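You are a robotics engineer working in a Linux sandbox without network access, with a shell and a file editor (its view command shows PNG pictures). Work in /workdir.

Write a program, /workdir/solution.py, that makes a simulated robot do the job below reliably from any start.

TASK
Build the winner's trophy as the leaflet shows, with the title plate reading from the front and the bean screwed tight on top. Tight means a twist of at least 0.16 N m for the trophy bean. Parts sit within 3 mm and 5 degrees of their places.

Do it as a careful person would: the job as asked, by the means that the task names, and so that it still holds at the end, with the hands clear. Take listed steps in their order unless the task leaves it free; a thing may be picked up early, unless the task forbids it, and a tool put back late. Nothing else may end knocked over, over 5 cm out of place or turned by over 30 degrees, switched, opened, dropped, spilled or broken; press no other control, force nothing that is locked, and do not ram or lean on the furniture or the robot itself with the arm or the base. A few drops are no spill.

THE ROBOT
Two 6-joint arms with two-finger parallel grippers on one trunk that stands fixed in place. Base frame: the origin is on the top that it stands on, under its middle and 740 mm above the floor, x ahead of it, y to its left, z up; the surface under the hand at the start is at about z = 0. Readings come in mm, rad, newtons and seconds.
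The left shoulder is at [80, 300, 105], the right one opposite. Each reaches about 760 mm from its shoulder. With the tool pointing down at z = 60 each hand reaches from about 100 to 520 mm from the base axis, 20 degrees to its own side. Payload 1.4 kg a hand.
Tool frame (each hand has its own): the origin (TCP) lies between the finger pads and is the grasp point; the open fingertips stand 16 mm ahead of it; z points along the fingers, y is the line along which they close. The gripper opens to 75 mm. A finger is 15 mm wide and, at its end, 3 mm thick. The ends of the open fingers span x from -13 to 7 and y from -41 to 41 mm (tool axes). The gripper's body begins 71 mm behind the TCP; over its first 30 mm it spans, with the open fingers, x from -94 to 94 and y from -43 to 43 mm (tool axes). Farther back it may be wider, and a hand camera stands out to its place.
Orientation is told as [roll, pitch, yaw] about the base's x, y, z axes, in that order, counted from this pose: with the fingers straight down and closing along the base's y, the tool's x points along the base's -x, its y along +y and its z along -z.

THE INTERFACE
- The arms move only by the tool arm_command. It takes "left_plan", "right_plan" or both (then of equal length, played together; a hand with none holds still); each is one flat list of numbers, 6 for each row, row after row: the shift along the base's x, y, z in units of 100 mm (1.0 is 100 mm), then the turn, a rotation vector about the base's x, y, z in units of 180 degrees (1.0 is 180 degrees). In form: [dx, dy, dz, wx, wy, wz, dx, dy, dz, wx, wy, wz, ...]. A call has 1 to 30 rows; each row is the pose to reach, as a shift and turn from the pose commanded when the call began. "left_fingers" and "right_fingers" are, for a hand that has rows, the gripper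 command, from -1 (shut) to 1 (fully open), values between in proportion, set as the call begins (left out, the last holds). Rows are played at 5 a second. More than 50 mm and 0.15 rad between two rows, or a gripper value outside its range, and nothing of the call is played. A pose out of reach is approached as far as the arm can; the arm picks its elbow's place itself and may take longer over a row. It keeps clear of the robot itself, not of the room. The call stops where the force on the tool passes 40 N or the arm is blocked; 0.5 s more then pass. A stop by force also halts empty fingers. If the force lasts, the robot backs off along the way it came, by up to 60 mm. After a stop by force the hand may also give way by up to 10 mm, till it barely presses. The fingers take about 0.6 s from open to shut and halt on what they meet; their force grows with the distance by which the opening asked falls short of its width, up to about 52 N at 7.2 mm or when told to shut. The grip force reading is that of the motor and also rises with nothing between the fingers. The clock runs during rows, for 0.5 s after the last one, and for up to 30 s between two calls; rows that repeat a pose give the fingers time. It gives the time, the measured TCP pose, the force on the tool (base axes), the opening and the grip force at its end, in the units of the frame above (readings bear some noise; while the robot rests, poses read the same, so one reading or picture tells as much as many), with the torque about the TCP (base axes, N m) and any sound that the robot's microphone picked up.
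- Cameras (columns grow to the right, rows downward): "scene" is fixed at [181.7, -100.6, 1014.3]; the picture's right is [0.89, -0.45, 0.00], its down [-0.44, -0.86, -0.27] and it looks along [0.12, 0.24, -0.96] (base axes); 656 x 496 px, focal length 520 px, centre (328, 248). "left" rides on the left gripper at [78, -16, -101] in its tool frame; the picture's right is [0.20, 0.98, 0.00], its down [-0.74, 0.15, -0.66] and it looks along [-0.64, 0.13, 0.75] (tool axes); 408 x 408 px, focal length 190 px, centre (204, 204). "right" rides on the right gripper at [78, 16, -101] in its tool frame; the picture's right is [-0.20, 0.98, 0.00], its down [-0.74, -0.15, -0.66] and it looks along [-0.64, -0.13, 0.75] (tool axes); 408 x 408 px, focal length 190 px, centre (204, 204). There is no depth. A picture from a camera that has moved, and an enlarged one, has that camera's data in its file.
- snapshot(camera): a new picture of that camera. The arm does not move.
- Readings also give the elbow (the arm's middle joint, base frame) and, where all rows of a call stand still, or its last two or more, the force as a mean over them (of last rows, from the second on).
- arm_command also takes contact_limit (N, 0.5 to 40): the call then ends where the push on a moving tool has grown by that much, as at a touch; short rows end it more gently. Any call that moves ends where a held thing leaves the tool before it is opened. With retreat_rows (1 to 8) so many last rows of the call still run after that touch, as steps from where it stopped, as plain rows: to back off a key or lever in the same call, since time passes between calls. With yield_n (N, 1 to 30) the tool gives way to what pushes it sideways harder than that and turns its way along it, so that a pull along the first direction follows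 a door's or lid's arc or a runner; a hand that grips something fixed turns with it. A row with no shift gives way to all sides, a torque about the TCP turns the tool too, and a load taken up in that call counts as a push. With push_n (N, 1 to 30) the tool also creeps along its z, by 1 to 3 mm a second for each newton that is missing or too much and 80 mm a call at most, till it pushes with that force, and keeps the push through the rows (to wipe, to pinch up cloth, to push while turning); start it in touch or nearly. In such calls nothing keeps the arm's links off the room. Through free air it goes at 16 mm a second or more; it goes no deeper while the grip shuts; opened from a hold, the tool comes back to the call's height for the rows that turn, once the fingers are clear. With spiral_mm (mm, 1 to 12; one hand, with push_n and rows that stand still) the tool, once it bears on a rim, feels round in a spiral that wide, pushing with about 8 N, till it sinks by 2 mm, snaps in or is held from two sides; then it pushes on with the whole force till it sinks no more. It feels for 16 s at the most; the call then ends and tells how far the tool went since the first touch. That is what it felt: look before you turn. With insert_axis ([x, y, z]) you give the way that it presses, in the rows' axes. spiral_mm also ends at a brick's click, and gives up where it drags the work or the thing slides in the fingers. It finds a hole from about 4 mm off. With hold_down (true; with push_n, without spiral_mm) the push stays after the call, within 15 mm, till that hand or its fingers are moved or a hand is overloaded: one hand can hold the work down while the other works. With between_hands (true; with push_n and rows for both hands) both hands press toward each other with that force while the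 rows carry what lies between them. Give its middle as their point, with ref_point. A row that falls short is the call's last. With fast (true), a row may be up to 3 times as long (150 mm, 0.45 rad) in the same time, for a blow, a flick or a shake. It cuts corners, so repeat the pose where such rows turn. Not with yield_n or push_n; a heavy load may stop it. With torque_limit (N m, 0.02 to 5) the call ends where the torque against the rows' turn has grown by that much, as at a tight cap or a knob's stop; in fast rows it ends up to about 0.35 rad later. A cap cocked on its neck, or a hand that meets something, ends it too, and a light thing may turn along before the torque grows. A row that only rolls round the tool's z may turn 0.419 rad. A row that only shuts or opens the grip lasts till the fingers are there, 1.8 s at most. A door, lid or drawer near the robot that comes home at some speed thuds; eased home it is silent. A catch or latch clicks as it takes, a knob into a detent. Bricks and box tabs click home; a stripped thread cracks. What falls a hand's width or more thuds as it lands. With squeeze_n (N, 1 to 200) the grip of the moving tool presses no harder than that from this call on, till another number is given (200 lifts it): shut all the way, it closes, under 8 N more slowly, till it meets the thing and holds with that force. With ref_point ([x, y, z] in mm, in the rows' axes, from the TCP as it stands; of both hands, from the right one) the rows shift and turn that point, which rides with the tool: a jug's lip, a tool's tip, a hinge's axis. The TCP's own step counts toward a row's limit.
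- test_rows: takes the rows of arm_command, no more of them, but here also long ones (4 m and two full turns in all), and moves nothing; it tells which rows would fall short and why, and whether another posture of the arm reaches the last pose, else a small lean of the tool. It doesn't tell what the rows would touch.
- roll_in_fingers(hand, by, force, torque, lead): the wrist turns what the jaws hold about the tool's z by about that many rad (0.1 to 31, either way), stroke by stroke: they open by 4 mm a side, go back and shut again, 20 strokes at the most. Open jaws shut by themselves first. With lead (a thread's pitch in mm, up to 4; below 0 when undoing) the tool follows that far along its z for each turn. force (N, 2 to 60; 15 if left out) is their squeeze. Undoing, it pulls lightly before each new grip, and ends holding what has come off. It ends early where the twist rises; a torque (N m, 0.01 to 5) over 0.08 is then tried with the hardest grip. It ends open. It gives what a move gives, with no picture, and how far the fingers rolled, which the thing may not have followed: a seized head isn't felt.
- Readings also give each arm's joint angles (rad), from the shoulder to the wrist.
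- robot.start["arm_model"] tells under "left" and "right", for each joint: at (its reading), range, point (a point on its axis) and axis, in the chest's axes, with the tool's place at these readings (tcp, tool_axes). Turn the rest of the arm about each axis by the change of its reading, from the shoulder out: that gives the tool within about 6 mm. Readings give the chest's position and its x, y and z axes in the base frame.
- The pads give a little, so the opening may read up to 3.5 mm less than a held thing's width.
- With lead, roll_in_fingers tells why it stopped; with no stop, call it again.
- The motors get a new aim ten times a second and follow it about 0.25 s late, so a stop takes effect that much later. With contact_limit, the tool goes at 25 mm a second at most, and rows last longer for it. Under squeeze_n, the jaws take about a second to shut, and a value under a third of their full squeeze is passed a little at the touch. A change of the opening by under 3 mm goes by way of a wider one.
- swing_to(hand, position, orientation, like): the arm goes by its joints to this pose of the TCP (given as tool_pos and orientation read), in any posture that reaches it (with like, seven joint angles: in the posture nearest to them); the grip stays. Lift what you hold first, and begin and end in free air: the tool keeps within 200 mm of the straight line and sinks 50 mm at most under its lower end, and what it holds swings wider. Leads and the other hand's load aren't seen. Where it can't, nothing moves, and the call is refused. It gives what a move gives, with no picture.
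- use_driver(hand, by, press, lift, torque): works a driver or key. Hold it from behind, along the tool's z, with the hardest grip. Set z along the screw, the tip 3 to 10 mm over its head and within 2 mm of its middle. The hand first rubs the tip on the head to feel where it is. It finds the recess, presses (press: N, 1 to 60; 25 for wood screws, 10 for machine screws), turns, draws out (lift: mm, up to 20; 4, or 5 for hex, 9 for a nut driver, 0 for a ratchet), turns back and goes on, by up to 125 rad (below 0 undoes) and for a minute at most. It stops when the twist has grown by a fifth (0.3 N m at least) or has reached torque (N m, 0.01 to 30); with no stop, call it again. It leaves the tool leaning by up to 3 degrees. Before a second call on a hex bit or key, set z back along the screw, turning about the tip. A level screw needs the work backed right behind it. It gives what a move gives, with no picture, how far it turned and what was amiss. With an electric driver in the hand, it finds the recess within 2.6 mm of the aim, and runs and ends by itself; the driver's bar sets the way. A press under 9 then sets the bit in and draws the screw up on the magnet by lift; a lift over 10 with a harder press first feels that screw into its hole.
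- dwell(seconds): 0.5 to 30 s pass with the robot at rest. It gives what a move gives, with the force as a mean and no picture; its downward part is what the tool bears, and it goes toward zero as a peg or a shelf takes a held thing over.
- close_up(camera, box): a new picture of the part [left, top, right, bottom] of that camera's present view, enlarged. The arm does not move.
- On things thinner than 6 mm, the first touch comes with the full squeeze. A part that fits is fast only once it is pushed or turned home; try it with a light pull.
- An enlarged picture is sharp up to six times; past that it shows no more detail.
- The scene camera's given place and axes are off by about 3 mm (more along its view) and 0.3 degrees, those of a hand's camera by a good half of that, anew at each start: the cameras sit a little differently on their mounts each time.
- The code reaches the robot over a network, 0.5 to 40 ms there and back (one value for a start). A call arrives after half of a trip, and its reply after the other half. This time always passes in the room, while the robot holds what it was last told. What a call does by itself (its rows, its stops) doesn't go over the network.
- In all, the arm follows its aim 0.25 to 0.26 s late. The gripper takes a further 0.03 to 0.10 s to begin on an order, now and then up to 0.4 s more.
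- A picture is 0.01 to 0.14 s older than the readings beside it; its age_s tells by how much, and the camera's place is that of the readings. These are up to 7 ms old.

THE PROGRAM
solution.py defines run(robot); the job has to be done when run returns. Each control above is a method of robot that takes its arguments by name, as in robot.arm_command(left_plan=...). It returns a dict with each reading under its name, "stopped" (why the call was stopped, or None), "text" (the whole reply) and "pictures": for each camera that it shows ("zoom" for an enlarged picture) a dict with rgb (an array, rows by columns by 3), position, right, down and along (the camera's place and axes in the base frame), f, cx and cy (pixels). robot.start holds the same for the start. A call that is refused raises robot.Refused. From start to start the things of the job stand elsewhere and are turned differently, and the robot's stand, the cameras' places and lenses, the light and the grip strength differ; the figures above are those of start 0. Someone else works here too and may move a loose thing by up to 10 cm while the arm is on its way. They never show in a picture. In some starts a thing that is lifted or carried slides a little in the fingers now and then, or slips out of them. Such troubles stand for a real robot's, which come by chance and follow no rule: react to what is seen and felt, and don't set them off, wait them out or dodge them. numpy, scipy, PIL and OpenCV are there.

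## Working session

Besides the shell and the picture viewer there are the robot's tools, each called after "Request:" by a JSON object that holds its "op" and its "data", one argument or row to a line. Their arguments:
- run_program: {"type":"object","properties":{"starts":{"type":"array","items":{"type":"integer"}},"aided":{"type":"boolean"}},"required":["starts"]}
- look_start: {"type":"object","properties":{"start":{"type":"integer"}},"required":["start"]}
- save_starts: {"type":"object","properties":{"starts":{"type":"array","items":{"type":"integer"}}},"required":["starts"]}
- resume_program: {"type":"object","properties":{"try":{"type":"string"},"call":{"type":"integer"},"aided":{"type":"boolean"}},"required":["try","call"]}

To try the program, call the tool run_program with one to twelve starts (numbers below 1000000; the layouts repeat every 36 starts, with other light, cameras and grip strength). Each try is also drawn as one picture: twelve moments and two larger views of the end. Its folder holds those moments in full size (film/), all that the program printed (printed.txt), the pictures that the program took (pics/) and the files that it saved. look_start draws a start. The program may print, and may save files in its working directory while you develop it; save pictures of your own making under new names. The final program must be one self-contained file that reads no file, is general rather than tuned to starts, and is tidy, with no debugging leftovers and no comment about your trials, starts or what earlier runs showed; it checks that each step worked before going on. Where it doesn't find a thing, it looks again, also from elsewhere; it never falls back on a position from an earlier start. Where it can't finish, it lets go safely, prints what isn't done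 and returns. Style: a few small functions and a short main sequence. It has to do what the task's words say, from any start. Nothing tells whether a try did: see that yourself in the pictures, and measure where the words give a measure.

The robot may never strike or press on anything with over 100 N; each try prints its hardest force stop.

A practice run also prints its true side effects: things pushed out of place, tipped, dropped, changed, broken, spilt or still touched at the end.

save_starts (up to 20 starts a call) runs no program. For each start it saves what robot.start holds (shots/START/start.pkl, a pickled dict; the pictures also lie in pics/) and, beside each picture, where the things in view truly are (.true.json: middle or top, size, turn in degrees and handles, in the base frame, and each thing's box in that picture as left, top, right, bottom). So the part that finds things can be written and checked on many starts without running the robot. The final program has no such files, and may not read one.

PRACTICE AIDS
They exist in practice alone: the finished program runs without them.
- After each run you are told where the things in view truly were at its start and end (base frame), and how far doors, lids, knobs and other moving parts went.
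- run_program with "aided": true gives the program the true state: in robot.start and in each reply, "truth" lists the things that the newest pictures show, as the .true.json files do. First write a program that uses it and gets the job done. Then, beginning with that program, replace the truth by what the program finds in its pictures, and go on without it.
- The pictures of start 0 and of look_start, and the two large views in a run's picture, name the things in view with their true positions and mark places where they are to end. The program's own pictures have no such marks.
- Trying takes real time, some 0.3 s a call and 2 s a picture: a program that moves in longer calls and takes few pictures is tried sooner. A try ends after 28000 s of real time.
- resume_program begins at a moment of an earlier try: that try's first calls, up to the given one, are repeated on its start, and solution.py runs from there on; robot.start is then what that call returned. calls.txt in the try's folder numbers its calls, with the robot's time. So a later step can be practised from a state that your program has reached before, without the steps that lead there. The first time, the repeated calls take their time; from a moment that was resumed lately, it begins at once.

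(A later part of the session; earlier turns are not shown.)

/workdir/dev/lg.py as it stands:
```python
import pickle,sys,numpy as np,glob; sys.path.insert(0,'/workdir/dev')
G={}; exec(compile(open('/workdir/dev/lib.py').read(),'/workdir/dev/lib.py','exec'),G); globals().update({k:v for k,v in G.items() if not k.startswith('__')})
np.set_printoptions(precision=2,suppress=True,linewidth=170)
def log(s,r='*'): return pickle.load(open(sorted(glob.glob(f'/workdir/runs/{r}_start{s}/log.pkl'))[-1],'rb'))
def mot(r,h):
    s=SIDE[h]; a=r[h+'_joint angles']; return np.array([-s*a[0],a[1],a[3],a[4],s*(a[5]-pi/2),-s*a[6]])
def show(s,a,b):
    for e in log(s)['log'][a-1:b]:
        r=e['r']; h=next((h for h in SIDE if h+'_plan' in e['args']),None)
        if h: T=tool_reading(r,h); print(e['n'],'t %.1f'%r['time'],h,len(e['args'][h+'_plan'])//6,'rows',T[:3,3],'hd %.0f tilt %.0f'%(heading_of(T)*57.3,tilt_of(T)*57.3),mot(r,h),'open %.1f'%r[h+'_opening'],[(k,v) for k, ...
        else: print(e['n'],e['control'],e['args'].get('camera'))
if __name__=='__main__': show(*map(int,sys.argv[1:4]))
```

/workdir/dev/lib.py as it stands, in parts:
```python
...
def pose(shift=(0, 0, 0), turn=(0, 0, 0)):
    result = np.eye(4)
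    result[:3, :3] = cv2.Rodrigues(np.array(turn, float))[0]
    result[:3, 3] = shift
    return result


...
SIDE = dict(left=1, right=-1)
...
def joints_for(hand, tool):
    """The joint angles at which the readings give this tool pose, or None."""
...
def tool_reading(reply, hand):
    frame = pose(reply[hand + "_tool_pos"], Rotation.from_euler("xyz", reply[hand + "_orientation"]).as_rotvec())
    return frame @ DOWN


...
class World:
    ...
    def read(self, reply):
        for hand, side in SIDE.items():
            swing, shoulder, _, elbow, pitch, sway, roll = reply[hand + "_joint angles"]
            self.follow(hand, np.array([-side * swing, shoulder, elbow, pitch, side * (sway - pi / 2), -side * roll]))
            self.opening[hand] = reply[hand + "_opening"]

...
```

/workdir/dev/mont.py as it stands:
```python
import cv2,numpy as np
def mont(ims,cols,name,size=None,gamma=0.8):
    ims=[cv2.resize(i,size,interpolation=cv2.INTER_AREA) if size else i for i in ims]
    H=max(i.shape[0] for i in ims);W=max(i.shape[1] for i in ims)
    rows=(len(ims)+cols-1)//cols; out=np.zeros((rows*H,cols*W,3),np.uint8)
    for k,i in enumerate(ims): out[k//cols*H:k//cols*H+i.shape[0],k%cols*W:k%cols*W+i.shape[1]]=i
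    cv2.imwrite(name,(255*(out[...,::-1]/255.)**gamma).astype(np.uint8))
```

```bash
cd /workdir && python dev/lg.py 119 370 380; python - <<'EOF'
import pickle
exec(open('/workdir/dev/lg.py').read().split('if __name__')[0])
L=log(119); print(L['start']['arm_model']['left'] if 0 else [ (j['range']) for j in L['start']['arm_model']['left']['joints']] if 'joints' in L['start']['arm_model']['left'] else L['start']['arm_model']['left'])
e=L['log'][376]; h=[h for h in SIDE if h+'_plan' in e['args']][0]; print(e['r'].keys())
prev=[x for x in L['log'][:376] if h+'_tool_pos' in x['r']][-1]; T=tool_reading(prev['r'],h)
for row in np.reshape(e['args'][h+'_plan'],(-1,6)):
    t=pose(turn=row[3:]*pi)@T; t[:3,3]=T[:3,3]+100*row[:3]; print(joints_for(h,t))
EOF
grep -E "stroke" runs/031_start1{09,10,11,12,15,16,17,19}/notes.txt | sed -E 's/runs.031_start//; s/.notes.txt//' | awk -F'stroke' '{print $1,$2}' | grep -E "True" | cut -c1-230
```

```text
370 t 449.3 right 8 rows [ 247.  -204.6  123.4] hd -7 tilt 55 [ 0.95 -0.78  2.5   0.79 -0.79  0.82] open 24.5 []
371 t 450.9 right 5 rows [ 247.8 -204.8  115.6] hd -7 tilt 56 [ 0.94 -0.78  2.54  0.75 -0.79  0.81] open 24.5 []
372 t 451.8 right 2 rows [ 247.6 -205.2  117.1] hd -7 tilt 56 [ 0.95 -0.79  2.54  0.76 -0.8   0.82] open 24.5 []
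373 t 453.2 right 3 rows [ 247.5 -205.4  117.6] hd -7 tilt 56 [ 0.95 -0.79  2.54  0.76 -0.8   0.82] open 37.5 []
374 t 455.2 right 7 rows [ 201.5 -202.   153.8] hd -7 tilt 57 [ 1.34 -0.7   2.33  1.32 -0.99  1.37] open 37.5 []
375 close_up left
376 t 456.6 left 2 rows [179.7 -29.6 247.6] hd -70 tilt 73 [-1.23 -0.55  2.24  0.17  0.01 -0.01] open 75.0 []
377 t 460.5 right 28 rows [ 137.7 -233.8  257. ] hd 19 tilt 49 [ 1.09 -1.02  1.9   1.46 -0.4   0.71] open 49.5 [('right hand out of reach, approached as far as the arm can', 'row 9 (row 9: joint 4 at its end (1 is at the shoulder); short by 19.0 mm and 0.087 rad)')]
378 t 464.8 left 18 rows [328.9 480.2 360.4] hd 34 tilt 60 [ 0.58 -0.29  1.41  0.98  0.01 -0.01] open 75.0 []
379 t 468.4 right 15 rows [ 322.9 -478.7  364.3] hd -34 tilt 59 [-0.6  -0.29  1.38  1.02  0.02 -0.01] open 49.5 []
380 t 474.1 right 23 rows [ 358.8 -243.4   98.6] hd 100 tilt 34 [ 0.01  0.28  1.64  1.44  0.57 -1.76] open 49.5 []
{'at': [0.00925, 0.43878, 0.0, 1.3165, 1.41372, 1.56137, 0.01134], 'range': [[-2.58309, 3.01942], [-1.53589, 2.05949], [0.0, 0.0], [0.03491, 3.05433], [-1.53589, 1.53589], [0.03491, 3.10669], [-2.05949, 2.05949]], 'point': [[60.0, 300.0, -40.9], [80.0, 299.8, 0.0], [80.0, 299.8, 0.0], [192.1, 298.7, 239.0], [444.0, 296.4, 253.1], [481.4, 296.1, 178.0], [441.0, 296.1, 143.8]], 'axis': [[0.0, 0.0, -1.0], [0.0093, 1.0, 0.0], [0.0, 0.0, 0.0], [0.0093, 1.0, 0.0], [0.0093, 1.0, 0.0], [0.9996, -0.0093, -0.0274], [0.0275, 0.0091, 0.9996]], 'slides': [False, False, False, False, False, False, False], 'tcp': [393.4, 294.8, 14.1], 'tool_axes': [[-0.9996, -0.002, 0.0275], [-0.0023, 1.0, -0.009], [-0.0275, -0.0091, -0.9996]]}
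dict_keys(['stopped', 'time', 'left_tool_pos', 'left_orientation', 'left_contact_force', 'left_moment', 'left_opening', 'left_grip_force', 'left_joint angles', 'left_elbow', 'right_tool_pos', 'right_orientation', 'right_contact_force', 'right_moment', 'right_opening', 'right_grip_force', 'right_joint angles', 'right_elbow', 'right hand out of reach, approached as far as the arm can', "right joints allow a turn about the tool's z of", 'chest position', 'chest axes', 'truth', 'pics'])
[ 1.28 -0.76  2.28  1.33 -0.88  1.26]
[ 1.22 -0.8   2.23  1.34 -0.79  1.16]
[ 1.17 -0.84  2.17  1.35 -0.7   1.06]
[ 1.12 -0.88  2.12  1.36 -0.61  0.96]
[ 1.07 -0.92  2.07  1.37 -0.53  0.87]
[ 1.01 -0.96  2.02  1.38 -0.44  0.77]
[ 0.96 -0.99  1.97  1.39 -0.35  0.67]
[ 0.85 -1.04  1.92  1.4  -0.22  0.53]
[-2.28 -0.64  1.91  2.8   0.17 -2.67]
[-2.33 -0.55  1.88  2.83  0.08 -2.77]
[-2.39 -0.47  1.84  2.86 -0.01 -2.87]
[-2.44 -0.38  1.8   2.89 -0.09 -2.97]
[-2.49 -0.29  1.76  2.92 -0.18 -3.07]
[-2.53 -0.42  1.74  2.98 -0.16  3.11]
[-2.57 -0.52  1.72  3.02 -0.16  2.99]
[ 0.62 -0.87  1.66  1.37  0.08 -0.2 ]
[ 0.54 -0.76  1.66  1.35  0.11 -0.34]
[ 0.5  -0.65  1.66  1.33  0.11 -0.45]
[ 0.46 -0.54  1.67  1.31  0.11 -0.56]
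[ 0.43 -0.43  1.67  1.29  0.1  -0.67]
[ 0.4  -0.32  1.67  1.27  0.09 -0.77]
[ 0.36 -0.21  1.67  1.24  0.09 -0.88]
[ 0.33 -0.1   1.67  1.22  0.08 -0.99]
[ 0.27 -0.04  1.66  1.27  0.18 -1.12]
[ 0.22  0.02  1.66  1.3   0.26 -1.24]
[ 0.16  0.08  1.66  1.33  0.34 -1.37]
[ 0.11  0.15  1.66  1.36  0.42 -1.5 ]
[ 0.11  0.15  1.66  1.36  0.42 -1.5 ]
109:[428]   False True gap 1.0 turned 25 [-1.7  0.1 -2.2] [0.13, -0.01, -0.01] [([302.0, -150.0, 230.0], 66.0, 0), ([302.0, -159.0, 165.0], -89.0, 0), ([290.0, -150.0, 105.0], -90.0, 0)]
109:[434]   True True gap 1.1 turned 9 [ 0.1  0.3 -0.4] [0.05, 0.07, -0.01] [([302.0, -150.0, 230.0], 57.0, 0), ([302.0, -159.0, 165.0], -89.0, 0), ([290.0, -150.0, 105.0], -90.0, 0)]
109:[440]   True True gap 1.2 turned 15 [0.5 0.1 0.5] [0.05, 0.16, 0.0] [([302.0, -150.0, 230.0], 49.0, 0), ([302.0, -159.0, 165.0], -89.0, 0), ([290.0, -150.0, 105.0], -90.0, 0)]
109:[446]   True True gap 1.2 turned 15 [-0.2  0.1 -1.6] [0.0, 0.1, -0.02] [([302.0, -150.0, 230.0], 48.0, 0), ([302.0, -159.0, 165.0], -89.0, 0), ([290.0, -150.0, 105.0], -90.0, 0)]
109:[452]   True True gap 1.4 turned 16 [ 0.7 -0.4  0. ] [0.09, 0.02, 0.02] [([302.0, -150.0, 230.0], 48.0, 0), ([302.0, -159.0, 165.0], -89.0, 0), ([290.0, -150.0, 105.0], -90.0, 0)]
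109:[458]   True True gap 1.2 turned 14 [ 0.1 -0.7  0.5] [0.08, -0.01, 0.02] [([302.0, -150.0, 230.0], 48.0, 0), ([302.0, -159.0, 165.0], -89.0, 0), ([290.0, -150.0, 105.0], -90.0, 0)]
109:[464]   True True gap 1.5 turned 16 [0.4 1.5 0.1] [-0.04, 0.18, -0.08] [([302.0, -150.0, 230.0], 48.0, 0), ([302.0, -159.0, 165.0], -89.0, 0), ([290.0, -150.0, 105.0], -90.0, 0)]
109:[470]   True True gap 1.5 turned 23 [ 0.8  0.3 -0.1] [0.06, 0.05, 0.02] [([302.0, -150.0, 230.0], 41.0, 0), ([302.0, -159.0, 165.0], -89.0, 0), ([290.0, -150.0, 105.0], -90.0, 0)]
109:[476]   True True gap 2.9 turned 23 [-1.   0.6  0.1] [0.03, 0.08, -0.04] [([302.0, -150.0, 230.0], 41.0, 0), ([302.0, -159.0, 165.0], -89.0, 0), ([290.0, -150.0, 105.0], -90.0, 0)]
109:[482]   True True gap 3.7 turned 1 [-3.2  0.3  0.3] [0.06, -0.1, -0.09] [([302.0, -150.0, 230.0], 41.0, 0), ([302.0, -159.0, 165.0], -89.0, 0), ([290.0, -150.0, 105.0], -90.0, 0)]
109:[488]   True True gap 2.6 turned 27 [-1.4  1.3 -0.4] [0.01, 0.1, -0.05] [([302.0, -150.0, 230.0], 40.0, 0), ([302.0, -159.0, 165.0], -89.0, 0), ([290.0, -150.0, 105.0], -90.0, 0)]
109:[494]   True True gap 2.9 turned 1 [-2.4 -0.5  0. ] [0.01, 0.01, -0.01] [([302.0, -150.0, 230.0], 40.0, 0), ([302.0, -159.0, 165.0], -89.0, 0), ([290.0, -150.0, 105.0], -90.0, 0)]
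109:[500]   True True gap 2.1 turned 1 [-2.8  0.7 -1.1] [-0.02, 0.03, -0.1] [([302.0, -150.0, 230.0], 40.0, 0), ([302.0, -159.0, 165.0], -89.0, 0), ([290.0, -150.0, 105.0], -90.0, 0)]
110:[443]   False True gap 1.6 turned 9 [-0.6  4.5 -0.7] [-0.03, -0.07, -0.02] [([302.0, 50.0, 230.0], -137.0, 0), ([302.0, 39.0, 165.0], -92.0, 0), ([290.0, 50.0, 105.0], -90.0, 0)]
110:[449]   True False gap 1.5 turned 27 [-2.3 -4.4  3.6] [0.06, -0.01, 0.37] [([301.0, 51.0, 230.0], -165.0, 0), ([301.0, 40.0, 165.0], -93.0, 0), ([289.0, 51.0, 105.0], -91.0, 0)]
110:[455]   False True gap 1.7 turned 2 [-0.3  4.4 -0.6] [-0.16, -0.03, -0.01] [([301.0, 51.0, 230.0], -165.0, 0), ([301.0, 40.0, 165.0], -93.0, 0), ([289.0, 51.0, 105.0], -91.0, 0)]
110:[461]   True True gap 1.1 turned 1 [-0.2  0.1 -0.1] [0.16, 0.04, 0.08] [([301.0, 51.0, 230.0], -167.0, 0), ([301.0, 40.0, 165.0], -93.0, 0), ([289.0, 51.0, 105.0], -91.0, 0)]
111:[555]   False True gap 2.2 turned 68 [0.8 1.5 1.6] [-0.09, 0.02, -0.13] [([302.0, -150.0, 230.0], 62.0, 0), ([303.0, -160.0, 165.0], -89.0, 0), ([290.0, -150.0, 105.0], -90.0, 0)]
111:[561]   True True gap 2.0 turned 2 [-0.6 -0.6 -0.6] [0.0, 0.07, 0.04] [([302.0, -150.0, 230.0], 61.0, 0), ([303.0, -160.0, 165.0], -89.0, 0), ([290.0, -150.0, 105.0], -90.0, 0)]
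112:[422]   False True gap 0.0 turned 5 [-2.4  5.8  0.1] [-0.13, 0.03, -0.14] [([302.0, 50.0, 230.0], -109.0, 0), ([302.0, 40.0, 165.0], -90.0, 0), ([290.0, 50.0, 105.0], -90.0, 0)]
112:[428]   True True gap 0.5 turned 6 [-0.3  0.3 -0.4] [0.13, -0.02, 0.02] [([302.0, 50.0, 230.0], -116.0, 0), ([302.0, 40.0, 165.0], -90.0, 0), ([290.0, 50.0, 105.0], -90.0, 0)]
115:[421]   False True gap 1.3 turned 2 [-0.6  1.5 -1.8] [0.07, -0.05, 0.08] [([302.0, 0.0, 230.0], -117.0, 0), ([302.0, -9.0, 165.0], -92.0, 0), ([290.0, 0.0, 105.0], -90.0, 0)]
115:[427]   True True gap 1.4 turned 1 [0.4 2.7 0.2] [0.09, 0.01, 0.0] [([302.0, 0.0, 230.0], -118.0, 0), ([302.0, -9.0, 165.0], -92.0, 0), ([290.0, 0.0, 105.0], -90.0, 0)]
116:[418]   False True gap 1.6 turned 112 [0.2 1.6 0.9] [0.04, -0.02, 0.02] [([302.0, -50.0, 230.0], -100.0, 0), ([302.0, -59.0, 165.0], -90.0, 0), ([290.0, -50.0, 105.0], -90.0, 0)]
116:[424]   True True gap 1.2 turned 7 [-1.1 -0.2  0.1] [-0.12, 0.11, 0.02] [([302.0, -50.0, 230.0], -104.0, 0), ([302.0, -59.0, 165.0], -90.0, 0), ([290.0, -50.0, 105.0], -90.0, 0)]
117:[435]   False True gap 1.6 turned 7 [-0.5  4.3  0.5] [-0.05, -0.09, -0.02] [([252.0, 100.0, 230.0], -112.0, 0), ([252.0, 90.0, 165.0], -90.0, 0), ([240.0, 100.0, 105.0], -90.0, 0)]
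117:[441]   True True gap 1.5 turned 1 [ 1.3  2.5 -0.1] [0.1, -0.08, 0.0] [([252.0, 100.0, 230.0], -113.0, 0), ([252.0, 90.0, 165.0], -90.0, 0), ([240.0, 100.0, 105.0], -90.0, 0)]
119:[610]   False True gap 3.3 turned 15 [-1.4  0.   0. ] [0.11, -0.05, 0.04] [([252.0, -200.0, 229.0], -52.0, 0), ([252.0, -211.0, 165.0], -95.0, 0), ([240.0, -200.0, 105.0], -90.0, 0)]
119:[616]   True True gap 3.1 turned 3 [-2.1  1.3 -0.4] [0.05, 0.0, 0.01] [([252.0, -200.0, 229.0], -55.0, 0), ([252.0, -211.0, 165.0], -95.0, 0), ([240.0, -200.0, 105.0], -90.0, 0)]
119:[622]   True True gap 3.1 turned 2 [-0.5 -1.7  1.4] [0.03, 0.06, 0.11] [([252.0, -200.0, 229.0], -56.0, 0), ([252.0, -211.0, 165.0], -95.0, 0), ([240.0, -200.0, 105.0], -90.0, 0)]
119:[628]   True True gap 3.2 turned 2 [ 1.  -0.1 -0.5] [0.17, 0.11, 0.08] [([252.0, -200.0, 229.0], -59.0, 0), ([251.0, -211.0, 165.0], -96.0, 0), ([240.0, -200.0, 105.0], -90.0, 0)]
119:[634]   True True gap 3.2 turned 1 [-0.3  0.8  0.2] [0.04, 0.04, 0.0] [([252.0, -200.0, 229.0], -60.0, 0), ([251.0, -211.0, 165.0], -96.0, 0), ([240.0, -200.0, 105.0], -90.0, 0)]
119:[640]   True True gap 3.3 turned 2 [-1.9  1.1  0. ] [0.14, 0.02, 0.0] [([252.0, -200.0, 229.0], -63.0, 0), ([251.0, -211.0, 165.0], -97.0, 0), ([240.0, -200.0, 105.0], -90.0, 0)]
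119:[646]   True True gap 3.1 turned 1 [-1.4  0.6  0.3] [0.06, 0.05, 0.03] [([252.0, -200.0, 229.0], -64.0, 0), ([251.0, -211.0, 165.0], -97.0, 0), ([240.0, -200.0, 105.0], -90.0, 0)]
119:[652]   True True gap 3.3 turned 2 [-1.3  0.4  0.1] [0.06, 0.07, 0.0] [([252.0, -200.0, 229.0], -67.0, 0), ([251.0, -211.0, 165.0], -98.0, 0), ([240.0, -200.0, 105.0], -90.0, 0)]
119:[658]   True True gap 3.2 turned 2 [-0.5  0.1 -0.8] [0.13, 0.01, 0.05] [([252.0, -200.0, 229.0], -69.0, 0), ([251.0, -211.0, 165.0], -98.0, 0), ([240.0, -200.0, 105.0], -90.0, 0)]
119:[664]   True False gap 3.2 turned 28 [ 1.4 -3.4  2.3] [0.04, 0.14, 0.27] [([252.0, -200.0, 229.0], -107.0, 0), ([249.0, -210.0, 164.0], -111.0, 0), ([240.0, -200.0, 105.0], -90.0, 0)]
119:[670]   False True gap 3.0 turned 1 [-2.2 -0.1  0.7] [-0.04, -0.1, -0.06] [([252.0, -200.0, 229.0], -108.0, 0), ([248.0, -210.0, 164.0], -111.0, 0), ([240.0, -200.0, 105.0], -90.0, 0)]
119:[676]   True True gap 4.0 turned 0 [-1.   0.1  0.5] [0.08, -0.06, 0.0] [([252.0, -200.0, 229.0], -109.0, 0), ([248.0, -210.0, 164.0], -112.0, 0), ([240.0, -200.0, 105.0], -90.0, 0)]
119:[682]   True True gap 3.3 turned 4 [-0.9 -0.2 -0.1] [0.12, 0.07, 0.08] [([252.0, -200.0, 229.0], -114.0, 0), ([248.0, -210.0, 164.0], -113.0, 0), ([240.0, -200.0, 105.0], -90.0, 0)]
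119:[688]   True True gap 3.4 turned 3 [-0.3  0.  -0.9] [-0.02, 0.03, -0.01] [([252.0, -200.0, 229.0], -115.0, 0), ([248.0, -210.0, 164.0], -114.0, 0), ([240.0, -200.0, 105.0], -91.0, 0)]
119:[694]   True True gap 3.4 turned 3 [ 0.1 -0.5  1.4] [-0.09, 0.12, 0.13] [([252.0, -200.0, 229.0], -116.0, 0), ([248.0, -210.0, 164.0], -115.0, 0), ([240.0, -200.0, 105.0], -91.0, 0)]
119:[700]   True True gap 3.3 turned 7 [-1.5  1.3 -0.8] [-0.14, 0.11, 0.02] [([252.0, -200.0, 229.0], -119.0, 0), ([247.0, -210.0, 164.0], -117.0, 0), ([240.0, -200.0, 105.0], -91.0, 0)]
119:[706]   True True gap 3.5 turned 9 [ 0.6 -1.   1.2] [0.05, 0.1, 0.05] [([252.0, -200.0, 229.0], -121.0, 0), ([247.0, -210.0, 164.0], -118.0, 0), ([240.0, -200.0, 105.0], -91.0, 0)]
119:[712]   True True gap 3.5 turned 9 [-0.2 -1.5  0.5] [0.02, 0.21, 0.1] [([252.0, -200.0, 229.0], -123.0, 0), ([247.0, -210.0, 164.0], -120.0, 0), ([240.0, -200.0, 105.0], -91.0, 0)]
119:[718]   True True gap 3.4 turned 14 [ 0.8 -0.3  0.7] [-0.01, 0.15, 0.0] [([252.0, -200.0, 229.0], -127.0, 0), ([246.0, -210.0, 164.0], -123.0, 0), ([240.0, -200.0, 105.0], -91.0, 0)]
119:[736]   False True gap 2.5 turned 17 [-0.2  1.6  0.1] [-0.09, -0.07, -0.12] [([252.0, -200.0, 229.0], -128.0, 0), ([246.0, -210.0, 164.0], -123.0, 0), ([240.0, -200.0, 105.0], -91.0, 0)]
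119:[742]   True True gap 3.9 turned 1 [-0.8 -0.9  0.3] [0.04, 0.18, 0.01] [([251.0, -200.0, 229.0], -128.0, 0), ([246.0, -210.0, 164.0], -124.0, 0), ([240.0, -200.0, 105.0], -91.0, 0)]
119:[748]   True True gap 4.1 turned 1 [-1.7  1.4 -0.6] [-0.08, 0.08, -0.08] [([251.0, -201.0, 229.0], -128.0, 0), ([246.0, -210.0, 164.0], -124.0, 0), ([240.0, -200.0, 105.0], -91.0, 0)]
119:[754]   True True gap 2.4 turned 1 [-0.1  0.   0.5] [0.05, 0.08, 0.0] [([251.0, -201.0, 229.0], -129.0, 0), ([246.0, -210.0, 164.0], -124.0, 0), ([239.0, -200.0, 105.0], -91.0, 0)]
```

```bash
cd /workdir && for s in 119 115 110 111 117; do echo == $s; grep -E "stroke|inspect cup|turn cup" runs/031_start$s/notes.txt | python3 -c "
import sys,re
for l in sys.stdin:
    if 'inspect' in l: print(re.sub(r'\{.name.: .trophy cup.*?yaw.: ([-\d.]+).*',r'true \1',l.strip()))
    elif 'True True' not in l: print(re.sub(r'\[\d+\.0, [-\d.]+, ([\d.]+)\]',r'\1',l.strip())[:150])
" | head -26; done
```

```text
== 119
[441] inspect cup left None 1 [0.25 0.05 1.26] yaw -89.6 sd 2.6 true -90.0
[442] inspect cup right None 2 [ 0.33 -0.08  1.16] yaw -90.3 sd 1.1 true -90.0
[508] stroke False False gap 5.8 turned 86 [ 0.4 -2.  -0.8] [-0.09, -0.03, 0.03] [(234.0, -81.0, 0), (165.0, -90.0, 0), (105.0, -90.0, 0)]
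[514] stroke False False gap 8.1 turned 86 [ 1.  -1.9 -3.2] [-0.01, -0.08, 0.1] [(234.0, -170.0, 0), (165.0, -90.0, 0), (105.0, -90.0, 0)]
[520] stroke False False gap 9.5 turned 86 [ 0.5 -3.6 -0.4] [0.18, -0.16, -0.01] [(234.0, 105.0, 0), (165.0, -90.0, 0), (105.0, -90.0, 0)]
[526] stroke False False gap 9.2 turned 86 [ 0.2 -2.7 -0.6] [0.08, -0.12, 0.04] [(233.0, 10.0, 0), (165.0, -90.0, 0), (105.0, -90.0, 0)]
[532] stroke False False gap 8.5 turned 85 [ 1.2 -4.2  0.3] [0.05, -0.02, 0.11] [(233.0, -75.0, 0), (165.0, -90.0, 0), (105.0, -90.0, 0)]
[538] stroke False False gap 8.5 turned 86 [-0.3 -3.1  0.2] [0.15, -0.08, 0.05] [(233.0, -170.0, 0), (165.0, -90.0, 0), (105.0, -90.0, 0)]
[544] stroke False False gap 7.6 turned 85 [ 0.7 -2.6  0.7] 0.0 [(232.0, 105.0, 0), (165.0, -90.0, 0), (105.0, -90.0, 0)]
[550] stroke False False gap 5.5 turned 86 [-0.3 -1.7  0.5] [0.04, 0.02, 0.04] [(232.0, 10.0, 0), (165.0, -90.0, 0), (105.0, -90.0, 0)]
[556] stroke False False gap 4.9 turned 86 [ 0.7 -2.1  0.5] [-0.03, 0.0, 0.04] [(232.0, -74.0, 0), (165.0, -90.0, 0), (105.0, -90.0, 0)]
[562] stroke False False gap 5.4 turned 86 [ 1.5 -3.9 -1.1] [0.21, -0.02, 0.1] [(231.0, -170.0, 0), (165.0, -90.0, 0), (105.0, -90.0, 0)]
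[568] stroke False False gap 4.7 turned 86 [ 1.5 -1.4 -0.1] [-0.12, -0.03, 0.03] [(231.0, 106.0, 0), (165.0, -90.0, 0), (105.0, -90.0, 0)]
[574] stroke False False gap 4.4 turned 86 [-0.7 -2.6  0.5] [0.08, -0.07, 0.03] [(231.0, 12.0, 0), (165.0, -90.0, 0), (105.0, -90.0, 0)]
[580] stroke False False gap 4.2 turned 86 [ 2.1 -3.1  0.2] [-0.01, -0.08, -0.01] [(231.0, -74.0, 0), (165.0, -90.0, 0), (105.0, -90.0, 0)]
[586] stroke False False gap 3.6 turned 85 [-1.  -2.6  0.2] [0.11, -0.1, 0.04] [(230.0, -169.0, 0), (165.0, -90.0, 0), (105.0, -90.0, 0)]
[592] stroke False False gap 3.8 turned 85 [ 0.3 -2.  -0.4] [0.02, 0.0, 0.03] [(230.0, 107.0, 0), (165.0, -90.0, 0), (105.0, -90.0, 0)]
[598] stroke False False gap 3.3 turned 86 [-0.7 -2.2  0.1] [0.05, -0.11, 0.03] [(230.0, 11.0, 0), (165.0, -91.0, 0), (105.0, -90.0, 0)]
[604] stroke False False gap 3.1 turned 85 [-0.8 -2.   0.6] [0.05, 0.0, 0.05] [(229.0, -36.0, 0), (165.0, -94.0, 0), (105.0, -90.0, 0)]
[610] stroke False True gap 3.3 turned 15 [-1.4  0.   0. ] [0.11, -0.05, 0.04] [(229.0, -52.0, 0), (165.0, -95.0, 0), (105.0, -90.0, 0)]
[664] stroke True False gap 3.2 turned 28 [ 1.4 -3.4  2.3] [0.04, 0.14, 0.27] [(229.0, -107.0, 0), (164.0, -111.0, 0), (105.0, -90.0, 0)]
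[670] stroke False True gap 3.0 turned 1 [-2.2 -0.1  0.7] [-0.04, -0.1, -0.06] [(229.0, -108.0, 0), (164.0, -111.0, 0), (105.0, -90.0, 0)]
[736] stroke False True gap 2.5 turned 17 [-0.2  1.6  0.1] [-0.09, -0.07, -0.12] [(229.0, -128.0, 0), (164.0, -123.0, 0), (105.0, -91.0, 0)]
== 115
[284] inspect cup left None 1 [0.52 0.1  0.45] yaw -93.9 sd 1.8 true -91.0
[285] inspect cup right None 2 [ 0.61 -0.13 -0.02] yaw -90.6 sd 0.7 true -91.0
[349] stroke False False gap 6.1 turned 117 [-4.2  1.2 -0.8] [-0.09, -0.12, 0.04] [(234.0, 74.0, 0), (165.0, -91.0, 0), (105.0, -90.0, 0)]
[355] stroke False False gap 6.2 turned 117 [-1.2 -0.5  0.5] [0.06, 0.0, 0.05] [(234.0, -44.0, 0), (165.0, -91.0, 0), (105.0, -90.0, 0)]
[361] stroke False False gap 5.5 turned 116 [-4.4 -0.3 -0.1] [0.03, -0.15, 0.08] [(233.0, -159.0, 0), (165.0, -91.0, 0), (105.0, -90.0, 0)]
[367] stroke False False gap 6.4 turned 116 [-3.4  0.   0.7] [-0.02, -0.07, 0.06] [(233.0, 84.0, 0), (165.0, -91.0, 0), (105.0, -90.0, 0)]
[373] stroke False False gap 4.5 turned 117 [-6.6  0.8 -0.2] [-0.07, -0.18, 0.06] [(232.0, -34.0, 0), (165.0, -92.0, 0), (105.0, -90.0, 0)]
[379] stroke False False gap 3.6 turned 115 [-3.4  1.6 -0.2] [-0.01, -0.03, 0.05] [(232.0, -136.0, 0), (165.0, -92.0, 0), (105.0, -90.0, 0)]
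[385] stroke False False gap 3.6 turned 117 [-4.7 -1.   0.5] [0.04, -0.09, 0.02] [(232.0, 97.0, 0), (165.0, -92.0, 0), (105.0, -90.0, 0)]
[391] stroke False False gap 3.1 turned 117 [-3.5 -0.2  0.5] [0.08, -0.13, 0.1] [(231.0, -20.0, 0), (165.0, -92.0, 0), (105.0, -90.0, 0)]
[397] stroke False False gap 3.0 turned 117 [-5.1  0.6 -0.1] [-0.01, -0.05, 0.04] [(231.0, -135.0, 0), (165.0, -92.0, 0), (105.0, -90.0, 0)]
[403] stroke False False gap 2.6 turned 116 [-4.4  0.4  0.2] [-0.14, -0.16, 0.05] [(230.0, 99.0, 0), (165.0, -92.0, 0), (105.0, -90.0, 0)]
[409] stroke False False gap 1.9 turned 116 [-4.5 -0.4  0.2] [0.01, -0.1, 0.02] [(230.0, -17.0, 0), (165.0, -92.0, 0), (105.0, -90.0, 0)]
[415] stroke False False gap 2.3 turned 116 [-2.8  1.6 -0.3] [0.01, -0.19, 0.11] [(230.0, -112.0, 0), (165.0, -92.0, 0), (105.0, -90.0, 0)]
[421] stroke False True gap 1.3 turned 2 [-0.6  1.5 -1.8] [0.07, -0.05, 0.08] [(230.0, -117.0, 0), (165.0, -92.0, 0), (105.0, -90.0, 0)]
== 110
[274] inspect cup left None 1 [0.21 0.15 1.08] yaw 120.9 sd 0.5 true 121.0
[275] inspect cup right None 2 [ 0.53 -0.02  1.03] yaw 121.4 sd 0.5 true 121.0
[275] turn cup left 148.63929544404493 -103.96152089662652 114.0083973987736
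[288] inspect cup left None 1 [-0.03  0.01 -0.  ] yaw -125.5 sd 0.6 true -127.0
[289] inspect cup right None 2 [-0.13  0.05 -0.21] yaw -125.6 sd 0.5 true -127.0
[289] turn cup right 35.55489674706279 32.75746570938585 35.55489674706279
[301] inspect cup left None 1 [-0.17 -0.14  0.35] yaw -92.2 sd 0.9 true -91.0
[302] inspect cup right None 2 [-0.09 -0.23  0.24] yaw -92.0 sd 0.8 true -91.0
[371] stroke False False gap 5.7 turned 120 [-4.6  0.5 -4.4] [-0.04, -0.14, 0.06] [(234.0, 82.0, 0), (165.0, -91.0, 0), (105.0, -90.0, 0)]
[377] stroke False False gap 5.4 turned 119 [-4.6 -0.4 -0.1] [-0.02, -0.17, 0.06] [(234.0, -40.0, 0), (165.0, -91.0, 0), (105.0, -90.0, 0)]
[383] stroke False False gap 5.4 turned 120 [-5.1 -0.4 -1.2] 0.0 [(233.0, -158.0, 0), (165.0, -91.0, 0), (105.0, -90.0, 0)]
[389] stroke False False gap 5.4 turned 120 [-4.3  0.6 -2.9] [-0.04, -0.16, 0.06] [(233.0, 79.0, 0), (165.0, -91.0, 0), (105.0, -90.0, 0)]
[395] stroke False False gap 5.1 turned 120 [-3.6 -0.7 -1.1] [0.01, -0.1, 0.04] [(233.0, -43.0, 0), (165.0, -91.0, 0), (105.0, -90.0, 0)]
[401] stroke False False gap 6.9 turned 120 [-4.   0.4 -3.8] [-0.06, -0.2, 0.06] [(232.0, -162.0, 0), (165.0, -91.0, 0), (105.0, -90.0, 0)]
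[407] stroke False False gap 6.1 turned 120 [-4.5 -0.1 -0.2] [-0.03, -0.19, 0.05] [(232.0, 77.0, 0), (165.0, -91.0, 0), (105.0, -90.0, 0)]
[413] stroke False False gap 6.0 turned 120 [-5.1  0.7 -2.5] [-0.12, -0.2, 0.0] [(231.0, -43.0, 0), (165.0, -91.0, 0), (105.0, -90.0, 0)]
[419] stroke False False gap 4.3 turned 120 [-5.5  0.5 -4.6] [0.01, -0.16, 0.05] [(231.0, -162.0, 0), (165.0, -91.0, 0), (105.0, -90.0, 0)]
[425] stroke False False gap 4.8 turned 120 [-4.2  0.3 -0.4] [-0.07, -0.11, 0.05] [(230.0, 75.0, 0), (165.0, -91.0, 0), (105.0, -90.0, 0)]
[431] stroke False False gap 2.6 turned 120 [-5.2 -0.6 -1.7] [-0.1, -0.13, -0.03] [(230.0, -45.0, 0), (165.0, -91.0, 0), (105.0, -90.0, 0)]
[437] stroke False False gap 2.1 turned 119 [-4.3 -0.3 -1.1] [0.07, -0.01, 0.05] [(230.0, -125.0, 0), (165.0, -92.0, 0), (105.0, -90.0, 0)]
[443] stroke False True gap 1.6 turned 9 [-0.6  4.5 -0.7] [-0.03, -0.07, -0.02] [(230.0, -137.0, 0), (165.0, -92.0, 0), (105.0, -90.0, 0)]
[449] stroke True False gap 1.5 turned 27 [-2.3 -4.4  3.6] [0.06, -0.01, 0.37] [(230.0, -165.0, 0), (165.0, -93.0, 0), (105.0, -91.0, 0)]
[455] stroke False True gap 1.7 turned 2 [-0.3  4.4 -0.6] [-0.16, -0.03, -0.01] [(230.0, -165.0, 0), (165.0, -93.0, 0), (105.0, -91.0, 0)]
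== 111
[386] inspect cup left None 1 [-0.01 -0.    0.44] yaw 66.2 sd 0.8 true 65.0
[387] inspect cup right None 2 [-0.41  0.56  0.58] yaw 66.3 sd 0.8 true 65.0
[387] turn cup right -156.32492557553232 86.43150060936485 -102.00751346206059
[400] inspect cup left None 1 [0.21 0.2  0.21] yaw -33.7 sd 4.3 true -36.0
[401] inspect cup right None 2 [0.24 0.07 0.38] yaw -35.7 sd 2.7 true -36.0
[403] inspect cup left 0 3 [0.32 0.12 0.43] yaw -36.1 sd 2.6 true -36.0
[405] inspect cup right 0 4 [ 0.44 -0.06  0.36] yaw -37.4 sd 0.7 true -36.0
[405] turn cup left -52.595182261117834 -32.71583371857105 -52.595182261117834
[415] inspect cup left None 1 [0.32 0.01 0.25] yaw -90.6 sd 3.4 true -89.0
[415] inspect cup right None 1 [0.32 0.01 0.25] yaw -90.6 sd 3.4 true -89.0
[417] inspect cup left 0 2 [0.37 0.09 0.33] yaw -92.2 sd 2.4 true -89.0
[419] inspect cup right 0 3 [0.37 0.02 0.56] yaw -92.2 sd 0.9 true -89.0
[483] stroke False False gap 6.2 turned 110 [ 0.  -3.8  0.5] [0.08, -0.01, 0.06] [(234.0, -117.0, 0), (165.0, -89.0, 0), (105.0, -90.0, 0)]
[489] stroke False False gap 7.5 turned 111 [ 0.5 -3.4 -1.5] [0.08, -0.09, 0.02] [(234.0, 133.0, 0), (165.0, -89.0, 0), (105.0, -90.0, 0)]
[495] stroke False False gap 5.6 turned 111 [-0.5 -5.3 -3.5] [0.1, -0.05, 0.08] [(233.0, 22.0, 0), (165.0, -89.0, 0), (105.0, -90.0, 0)]
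[501] stroke False False gap 6.2 turned 110 [-0.7 -3.2 -2.6] [0.11, 0.06, 0.04] [(233.0, -86.0, 0), (165.0, -89.0, 0), (105.0, -90.0, 0)]
[507] stroke False False gap 4.7 turned 111 [ 0.5 -4.2 -2.1] [0.18, -0.13, 0.04] [(233.0, 161.0, 0), (165.0, -89.0, 0), (105.0, -90.0, 0)]
[513] stroke False False gap 4.3 turned 111 [-0.4 -2.3  0.1] [0.13, -0.04, 0.05] [(232.0, 48.0, 0), (165.0, -89.0, 0), (105.0, -90.0, 0)]
[519] stroke False False gap 4.2 turned 110 [-0.7 -2.6 -3.4] [0.01, -0.03, 0.03] [(232.0, -47.0, 0), (165.0, -89.0, 0), (105.0, -90.0, 0)]
[525] stroke False False gap 5.2 turned 110 [ 0.2 -3.9 -3.3] [-0.01, 0.02, 0.08] [(231.0, -159.0, 0), (165.0, -89.0, 0), (105.0, -90.0, 0)]
[531] stroke False False gap 4.8 turned 111 [ 0.  -2.9 -0.9] [0.02, -0.03, 0.04] [(231.0, 93.0, 0), (165.0, -89.0, 0), (105.0, -90.0, 0)]
[537] stroke False False gap 5.2 turned 111 [ 0.  -3.7 -5. ] [0.13, -0.05, 0.09] [(231.0, -19.0, 0), (165.0, -89.0, 0), (105.0, -90.0, 0)]
[543] stroke False False gap 2.9 turned 111 [ 0.9 -2.7 -2. ] [0.08, 0.02, 0.07] [(230.0, -133.0, 0), (165.0, -89.0, 0), (105.0, -90.0, 0)]
[549] stroke False False gap 2.5 turned 110 [ 0.4 -4.  -1.9] [0.05, -0.01, 0.04] [(230.0, 132.0, 0), (165.0, -89.0, 0), (105.0, -90.0, 0)]
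[555] stroke False True gap 2.2 turned 68 [0.8 1.5 1.6] [-0.09, 0.02, -0.13] [(230.0, 62.0, 0), (165.0, -89.0, 0), (105.0, -90.0, 0)]
== 117
[278] inspect cup left None 1 [0.01 0.04 0.11] yaw -92.6 sd 0.6 true -92.0
[279] inspect cup right None 2 [-0.25  0.15  0.07] yaw -92.3 sd 0.5 true -92.0
[279] turn cup right 2.323080554138495 61.82315167968146 2.323080554138495
[291] inspect cup left None 1 [-0.24 -0.17  0.4 ] yaw -90.1 sd 1.0 true -90.0
[292] inspect cup right None 2 [-0.33 -0.16  0.62] yaw -90.1 sd 0.9 true -90.0
[357] stroke False False gap 5.9 turned 110 [-4.3 -1.4 -3.6] [0.03, -0.11, 0.05] [(234.0, 105.0, 0), (165.0, -90.0, 0), (105.0, -90.0, 0)]
[363] stroke False False gap 6.9 turned 111 [-3.6 -0.6 -4.1] [-0.04, -0.15, 0.02] [(234.0, -5.0, 0), (165.0, -90.0, 0), (105.0, -90.0, 0)]
[369] stroke False False gap 5.9 turned 111 [ 0.1 -0.4 -1.3] [0.01, -0.02, 0.02] [(233.0, -113.0, 0), (165.0, -90.0, 0), (105.0, -90.0, 0)]
[375] stroke False False gap 5.0 turned 110 [-3.5  0.3 -1.4] [-0.02, -0.07, 0.04] [(233.0, 136.0, 0), (165.0, -90.0, 0), (105.0, -90.0, 0)]
[381] stroke False False gap 4.4 turned 111 [-2.8 -1.8 -6.2] [-0.01, -0.17, -0.02] [(233.0, 27.0, 0), (165.0, -90.0, 0), (105.0, -90.0, 0)]
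[387] stroke False False gap 3.9 turned 111 [ 0.2 -0.3 -1.2] [-0.01, -0.12, 0.02] [(232.0, -86.0, 0), (165.0, -90.0, 0), (105.0, -90.0, 0)]
[393] stroke False False gap 3.8 turned 111 [-1.9 -1.4  0.7] [0.09, -0.07, 0.1] [(232.0, 163.0, 0), (165.0, -90.0, 0), (105.0, -90.0, 0)]
[399] stroke False False gap 3.6 turned 111 [-5.7 -2.3 -0.8] [0.08, -0.1, 0.11] [(232.0, 56.0, 0), (165.0, -90.0, 0), (105.0, -90.0, 0)]
[405] stroke False False gap 3.1 turned 111 [-0.2 -0.6 -1.6] [0.03, 0.05, 0.01] [(231.0, -58.0, 0), (165.0, -90.0, 0), (105.0, -90.0, 0)]
[411] stroke False False gap 3.0 turned 110 [-4.2 -0.5 -4.2] [-0.01, -0.27, 0.1] [(231.0, -164.0, 0), (165.0, -90.0, 0), (105.0, -90.0, 0)]
[417] stroke False False gap 2.3 turned 111 [-4.1 -0.3 -3.5] [-0.04, -0.17, 0.04] [(230.0, 82.0, 0), (165.0, -90.0, 0), (105.0, -90.0, 0)]
[423] stroke False False gap 1.8 turned 110 [-1.3  0.1 -4. ] [0.06, -0.06, 0.05] [(230.0, -34.0, 0), (165.0, -90.0, 0), (105.0, -90.0, 0)]
[429] stroke False False gap 1.3 turned 111 [-0.1 -0.3 -2.9] [-0.01, -0.16, 0.0] [(230.0, -101.0, 0), (165.0, -90.0, 0), (105.0, -90.0, 0)]
[435] stroke False True gap 1.6 turned 7 [-0.5  4.3  0.5] [-0.05, -0.09, -0.02] [(230.0, -112.0, 0), (165.0, -90.0, 0), (105.0, -90.0, 0)]
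```

```bash
cd /workdir && python - <<'EOF'
exec(open('/workdir/dev/lg.py').read().split('if __name__')[0])
for s in (109,110,111,112,115,116,117,119):
    L=log(s)['log']; out=[]
    for i,e in enumerate(L):
        if e['args'].get('torque_limit')==0.2:
            h=[h for h in SIDE if h+'_plan' in e['args']][0]
            out.append('%.1f%+.1f%s'%(L[i-1]['r'][h+'_opening'],e['r'][h+'_opening']-L[i-1]['r'][h+'_opening'],'S' if e['r']['stopped'] else ''))
    print(s,' '.join(out))
    print([e['r']['stopped'] for e in L if e['r'].get('stopped')][:2], set(str(e['r'].get('heard')) for e in L))
EOF
```

```text
109 30.0+0.0 24.0-1.8 25.5-0.9 29.1+0.0 21.6-1.5 27.9-0.3 26.4-0.3 24.0-2.1 30.3+0.0 22.2-0.3 25.5-0.3 28.5-0.9 21.0-0.6S
['stopped in row 5 (right hand): the torque grew by the amount asked; the commanded pose is now the measured one', 'stopped in row 10 (right hand): the torque grew by the amount asked; the commanded pose is now the measured one'] {'None'}
110 26.9-5.8 28.1-0.2 27.0-0.1 22.8-2.2 27.9-0.4 27.2-0.2 29.9-9.3 27.5-0.1 27.0+0.0 24.0-3.8 27.5-0.1 27.5-5.7 25.7-0.7S 24.5-3.9S
['stopped in row 3 (left hand): the torque grew by the amount asked; the commanded pose is now the measured one', 'stopped in row 2 (left hand): the torque grew by the amount asked; the commanded pose is now the measured one'] {'None'}
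111 30.0+0.0 22.2-0.3 26.1-0.3 27.9-0.3 23.4-3.0 28.5-0.3 25.5-3.3 25.8-0.3 28.2-0.6 21.9-1.8 28.5-0.3 25.8-3.6 25.8-0.6S
['stopped in row 11 (right hand): the torque grew by the amount asked; the commanded pose is now the measured one', 'stopped in row 4 (right hand): the torque grew by the amount asked; the commanded pose is now the measured one'] {'None'}
112 25.8-4.7 29.6-0.4 24.5-2.4 26.2-0.4 28.2-0.7 20.7-0.6 28.6-0.7 26.9-4.8 26.5-1.3 28.2-0.7 23.5-3.4 28.2-0.7 25.8-5.7 28.6-0.7S
['stopped in row 3 (left hand): the torque grew by the amount asked; the commanded pose is now the measured one', 'stopped in row 8 (left hand): the torque grew by the amount asked; the commanded pose is now the measured one'] {'None'}
115 20.9-0.5 27.8+0.0 26.4+0.0 21.6+0.0 29.3+0.0 24.7-2.6 23.5-1.2 30.2+0.0 22.3-0.2 23.5-0.9 30.2-0.2 22.1-1.9 27.4+0.0S
['stopped in row 2 (left hand): the torque grew by the amount asked; the commanded pose is now the measured one', 'stopped in row 3 (left hand): the torque grew by the amount asked; the commanded pose is now the measured one'] {'None'}
116 28.3-0.4 27.3-0.3 24.2-4.0 27.0-0.7 29.2-0.2 24.4-3.0 26.0-0.8 29.9+0.0 24.4-2.4 22.8-0.8 30.0+0.0S
['stopped in row 18 (right hand): the torque grew by the amount asked; the commanded pose is now the measured one', 'stopped in row 8 (right hand): the torque grew by the amount asked; the commanded pose is now the measured one'] {'None'}
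117 25.9-3.8 30.1+0.0 23.9-2.5 27.2+0.0 27.2-0.4 23.9-2.3 30.1+0.0 23.9-1.8 27.2-1.6 28.4-0.9 21.2-0.9 28.6-0.9 26.1-5.9 28.4-0.7S
['stopped in row 3 (left hand): the torque grew by the amount asked; the commanded pose is now the measured one', 'stopped in row 3 (left hand): the torque grew by the amount asked; the commanded pose is now the measured one'] {'None'}
119 27.8-0.2 22.5-0.4 27.2-0.1 22.2-0.2 27.2+0.0 22.3-0.2 27.3-0.1 22.3-0.2 27.3+0.0 22.3-0.1 27.2-0.1 23.3-1.0 27.1-0.1 23.6-1.4 27.1-0.1 23.5-1.2 27.1-5.5 29.1-0.2S 20.6+0.0S 21.8-1.6S
['stopped in row 3 (right hand): the torque grew by the amount asked; the commanded pose is now the measured one', 'stopped in row 3 (right hand): the torque grew by the amount asked; the commanded pose is now the measured one'] {'None'}
```

```bash
cd /workdir && grep -n -B14 -A12 "did not get" runs/031_start119/notes.txt | cut -c1-200 | head -60; grep -h -B3 "closed" runs/031*/notes.txt | grep "fit" | awk '{print $4,$6,$8}' | sort | awk '{k=$1; n[k]++; if(!(k in mn)||$2<mn[k])mn[k]=$2; if($3>mx[k])mx[k]=$3; s[k]+=$2} END{for(k in n) print k,n[k],"min share",mn[k],"mean",s[k]/n[k],"max side",mx[k]}'; cat dev/shots.py
```

```text
284-[197]    fit left foot share 0.95 side 0.2 depth 0.1 (d 806 f 1142)
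285-[198] tried collar 0.67 0.86 0 s1.0|
286-[198]    fit left collar share 0.90 side 0.2 depth -0.2 (d 682 f 1142)
287-[198] ROUND left ['collar', 'column', 'cup', 'foot', 'lid', 'plinth', 'rest'] | hunches {} | foot(5) column(7) collar(6) stem(7) saucer(6) cup(7/0) lid(6) bean(6/177) plinth(6/-0) leaflet(7/1) res
288-[202]    fit left plinth share 0.89 side 4.5 depth -0.6 (d 380 f 372)
289-[204]    fit left plinth share 0.71 side 1.1 depth -0.1 (d 351 f 959)
290-[206]    fit right plinth share 0.66 side 3.4 depth 0.7 (d 324 f 863)
291-[206] SURVEYED foot(5) column(7) collar(6) stem(7) saucer(6) cup(7/0) lid(5) bean(5/177) plinth(10/0) leaflet(7/1) rest(6/-0) wall 606
292-[207] SAVED survey 162.4
293-[210]    fit right rest share 0.90 side 6.9 depth 1.4 (d 211 f 518)
294-[210]    fit right plate share 0.97 side 0.5 depth 0.4 (d 199 f 518)
295-[212]    fit right rest share 0.66 side 11.8 depth -1.6 (d 166 f 451)
296-[212]    fit right plate share 0.58 side 0.8 depth -0.4 (d 151 f 451)
297-[214] closed plate 0.0 [ 1.65  2.64 12.19] [ 0.52  0.13 -0.53] [ 1.26  0.94 11.18]
298:[214] TROUBLE plate the fingers did not get the plate {'name': 'title plate', 'centre': [221.0, -7.0, 26.0], 'size': [90.0, 3.0, 36.0], 'yaw': -121.0, 'tilt': 6, 'foot_top_z': [8.0, 44.0]}
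299-[219]    fit right rest share 0.88 side 0.8 depth 0.6 (d 208 f 508)
300-[219]    fit right plate share 0.27 side 0.0 depth 0.0 (d 195 f 508)
301-[221]    fit right rest share 0.87 side 2.0 depth 0.2 (d 165 f 454)
302-[221]    fit right plate share 0.17 side 0.0 depth 0.0 (d 153 f 454)
303-[223] closed plate 2.3 [-2.02 -0.63  1.12] [ 0.22 -0.13 -0.1 ] [-0.3  -0.85  1.21]
304-[225] ===== plate right tilt 10 ends 0.0 yaw 0
305-[228]    fit left plinth share 0.87 side 6.5 depth 5.7 (d 383 f 844)
306-[228]    fit left plate share 0.96 side 0.9 depth -0.4 (d 326 f 844)
307-[229]    fit right plinth share 0.93 side 2.1 depth -1.2 (d 218 f 498)
308-[229]    fit right plate share 0.94 side 0.5 depth -0.2 (d 141 f 498)
309-[229] seen {'plinth', 'plate'} [-0.59  6.77 24.26] sd [0.27 0.5  0.4 ] in hand [ 0.05 -0.54  0.35  0.03  0.1  -0.16]
310-[232]    fit left plinth share 0.91 side 0.7 depth 0.4 (d 389 f 1049)
column 18 min share 0.89 mean 0.948333 max side 6.7
saucer 18 min share 0.75 mean 0.866667 max side 2.4
rest 13 min share 0.66 mean 0.853077 max side 11.8
lid 167 min share 0.77 mean 0.952275 max side 4.8
plate 34 min share 0.17 mean 0.823824 max side 2.4
foot 20 min share 0.88 mean 0.935 max side 10.5
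bean 176 min share 0.56 mean 0.770682 max side 5.4
plinth 13 min share 0.78 mean 0.9 max side 1.8
cup 23 min share 0.63 mean 0.736087 max side 1.8
stem 18 min share 0.87 mean 0.946667 max side 3.5
collar 18 min share 0.85 mean 0.935 max side 3.7
import sys,pickle,cv2,numpy as np; sys.path.insert(0,'/workdir/dev')
from mont import mont
D=pickle.load(open(f'/workdir/runs/{sys.argv[1]}/log.pkl','rb')); lo,hi=int(sys.argv[2]),int(sys.argv[3]); cols=int(sys.argv[4]) if len(sys.argv)>4 else 4; sz=1440//cols
only=[int(a) for a in sys.argv[5:]]
ims=[]
for n,j in D['shots']:
    if lo<=n<=hi and (not only or n in only):
        im=cv2.imdecode(j,1)[...,::-1].copy(); im=cv2.resize(im,(sz,sz*im.shape[0]//im.shape[1]),interpolation=cv2.INTER_AREA); cv2.putText(im,str(n),(4,18),0,.6,(255,255,0),2); ims.append(im)
print(len(ims)); mont(ims[:cols*cols],cols,'/workdir/tmp/a.png',gamma=.7)
```

```bash
cd /workdir && python dev/shots.py 031_start119 208 222 2
```

```text
4
```

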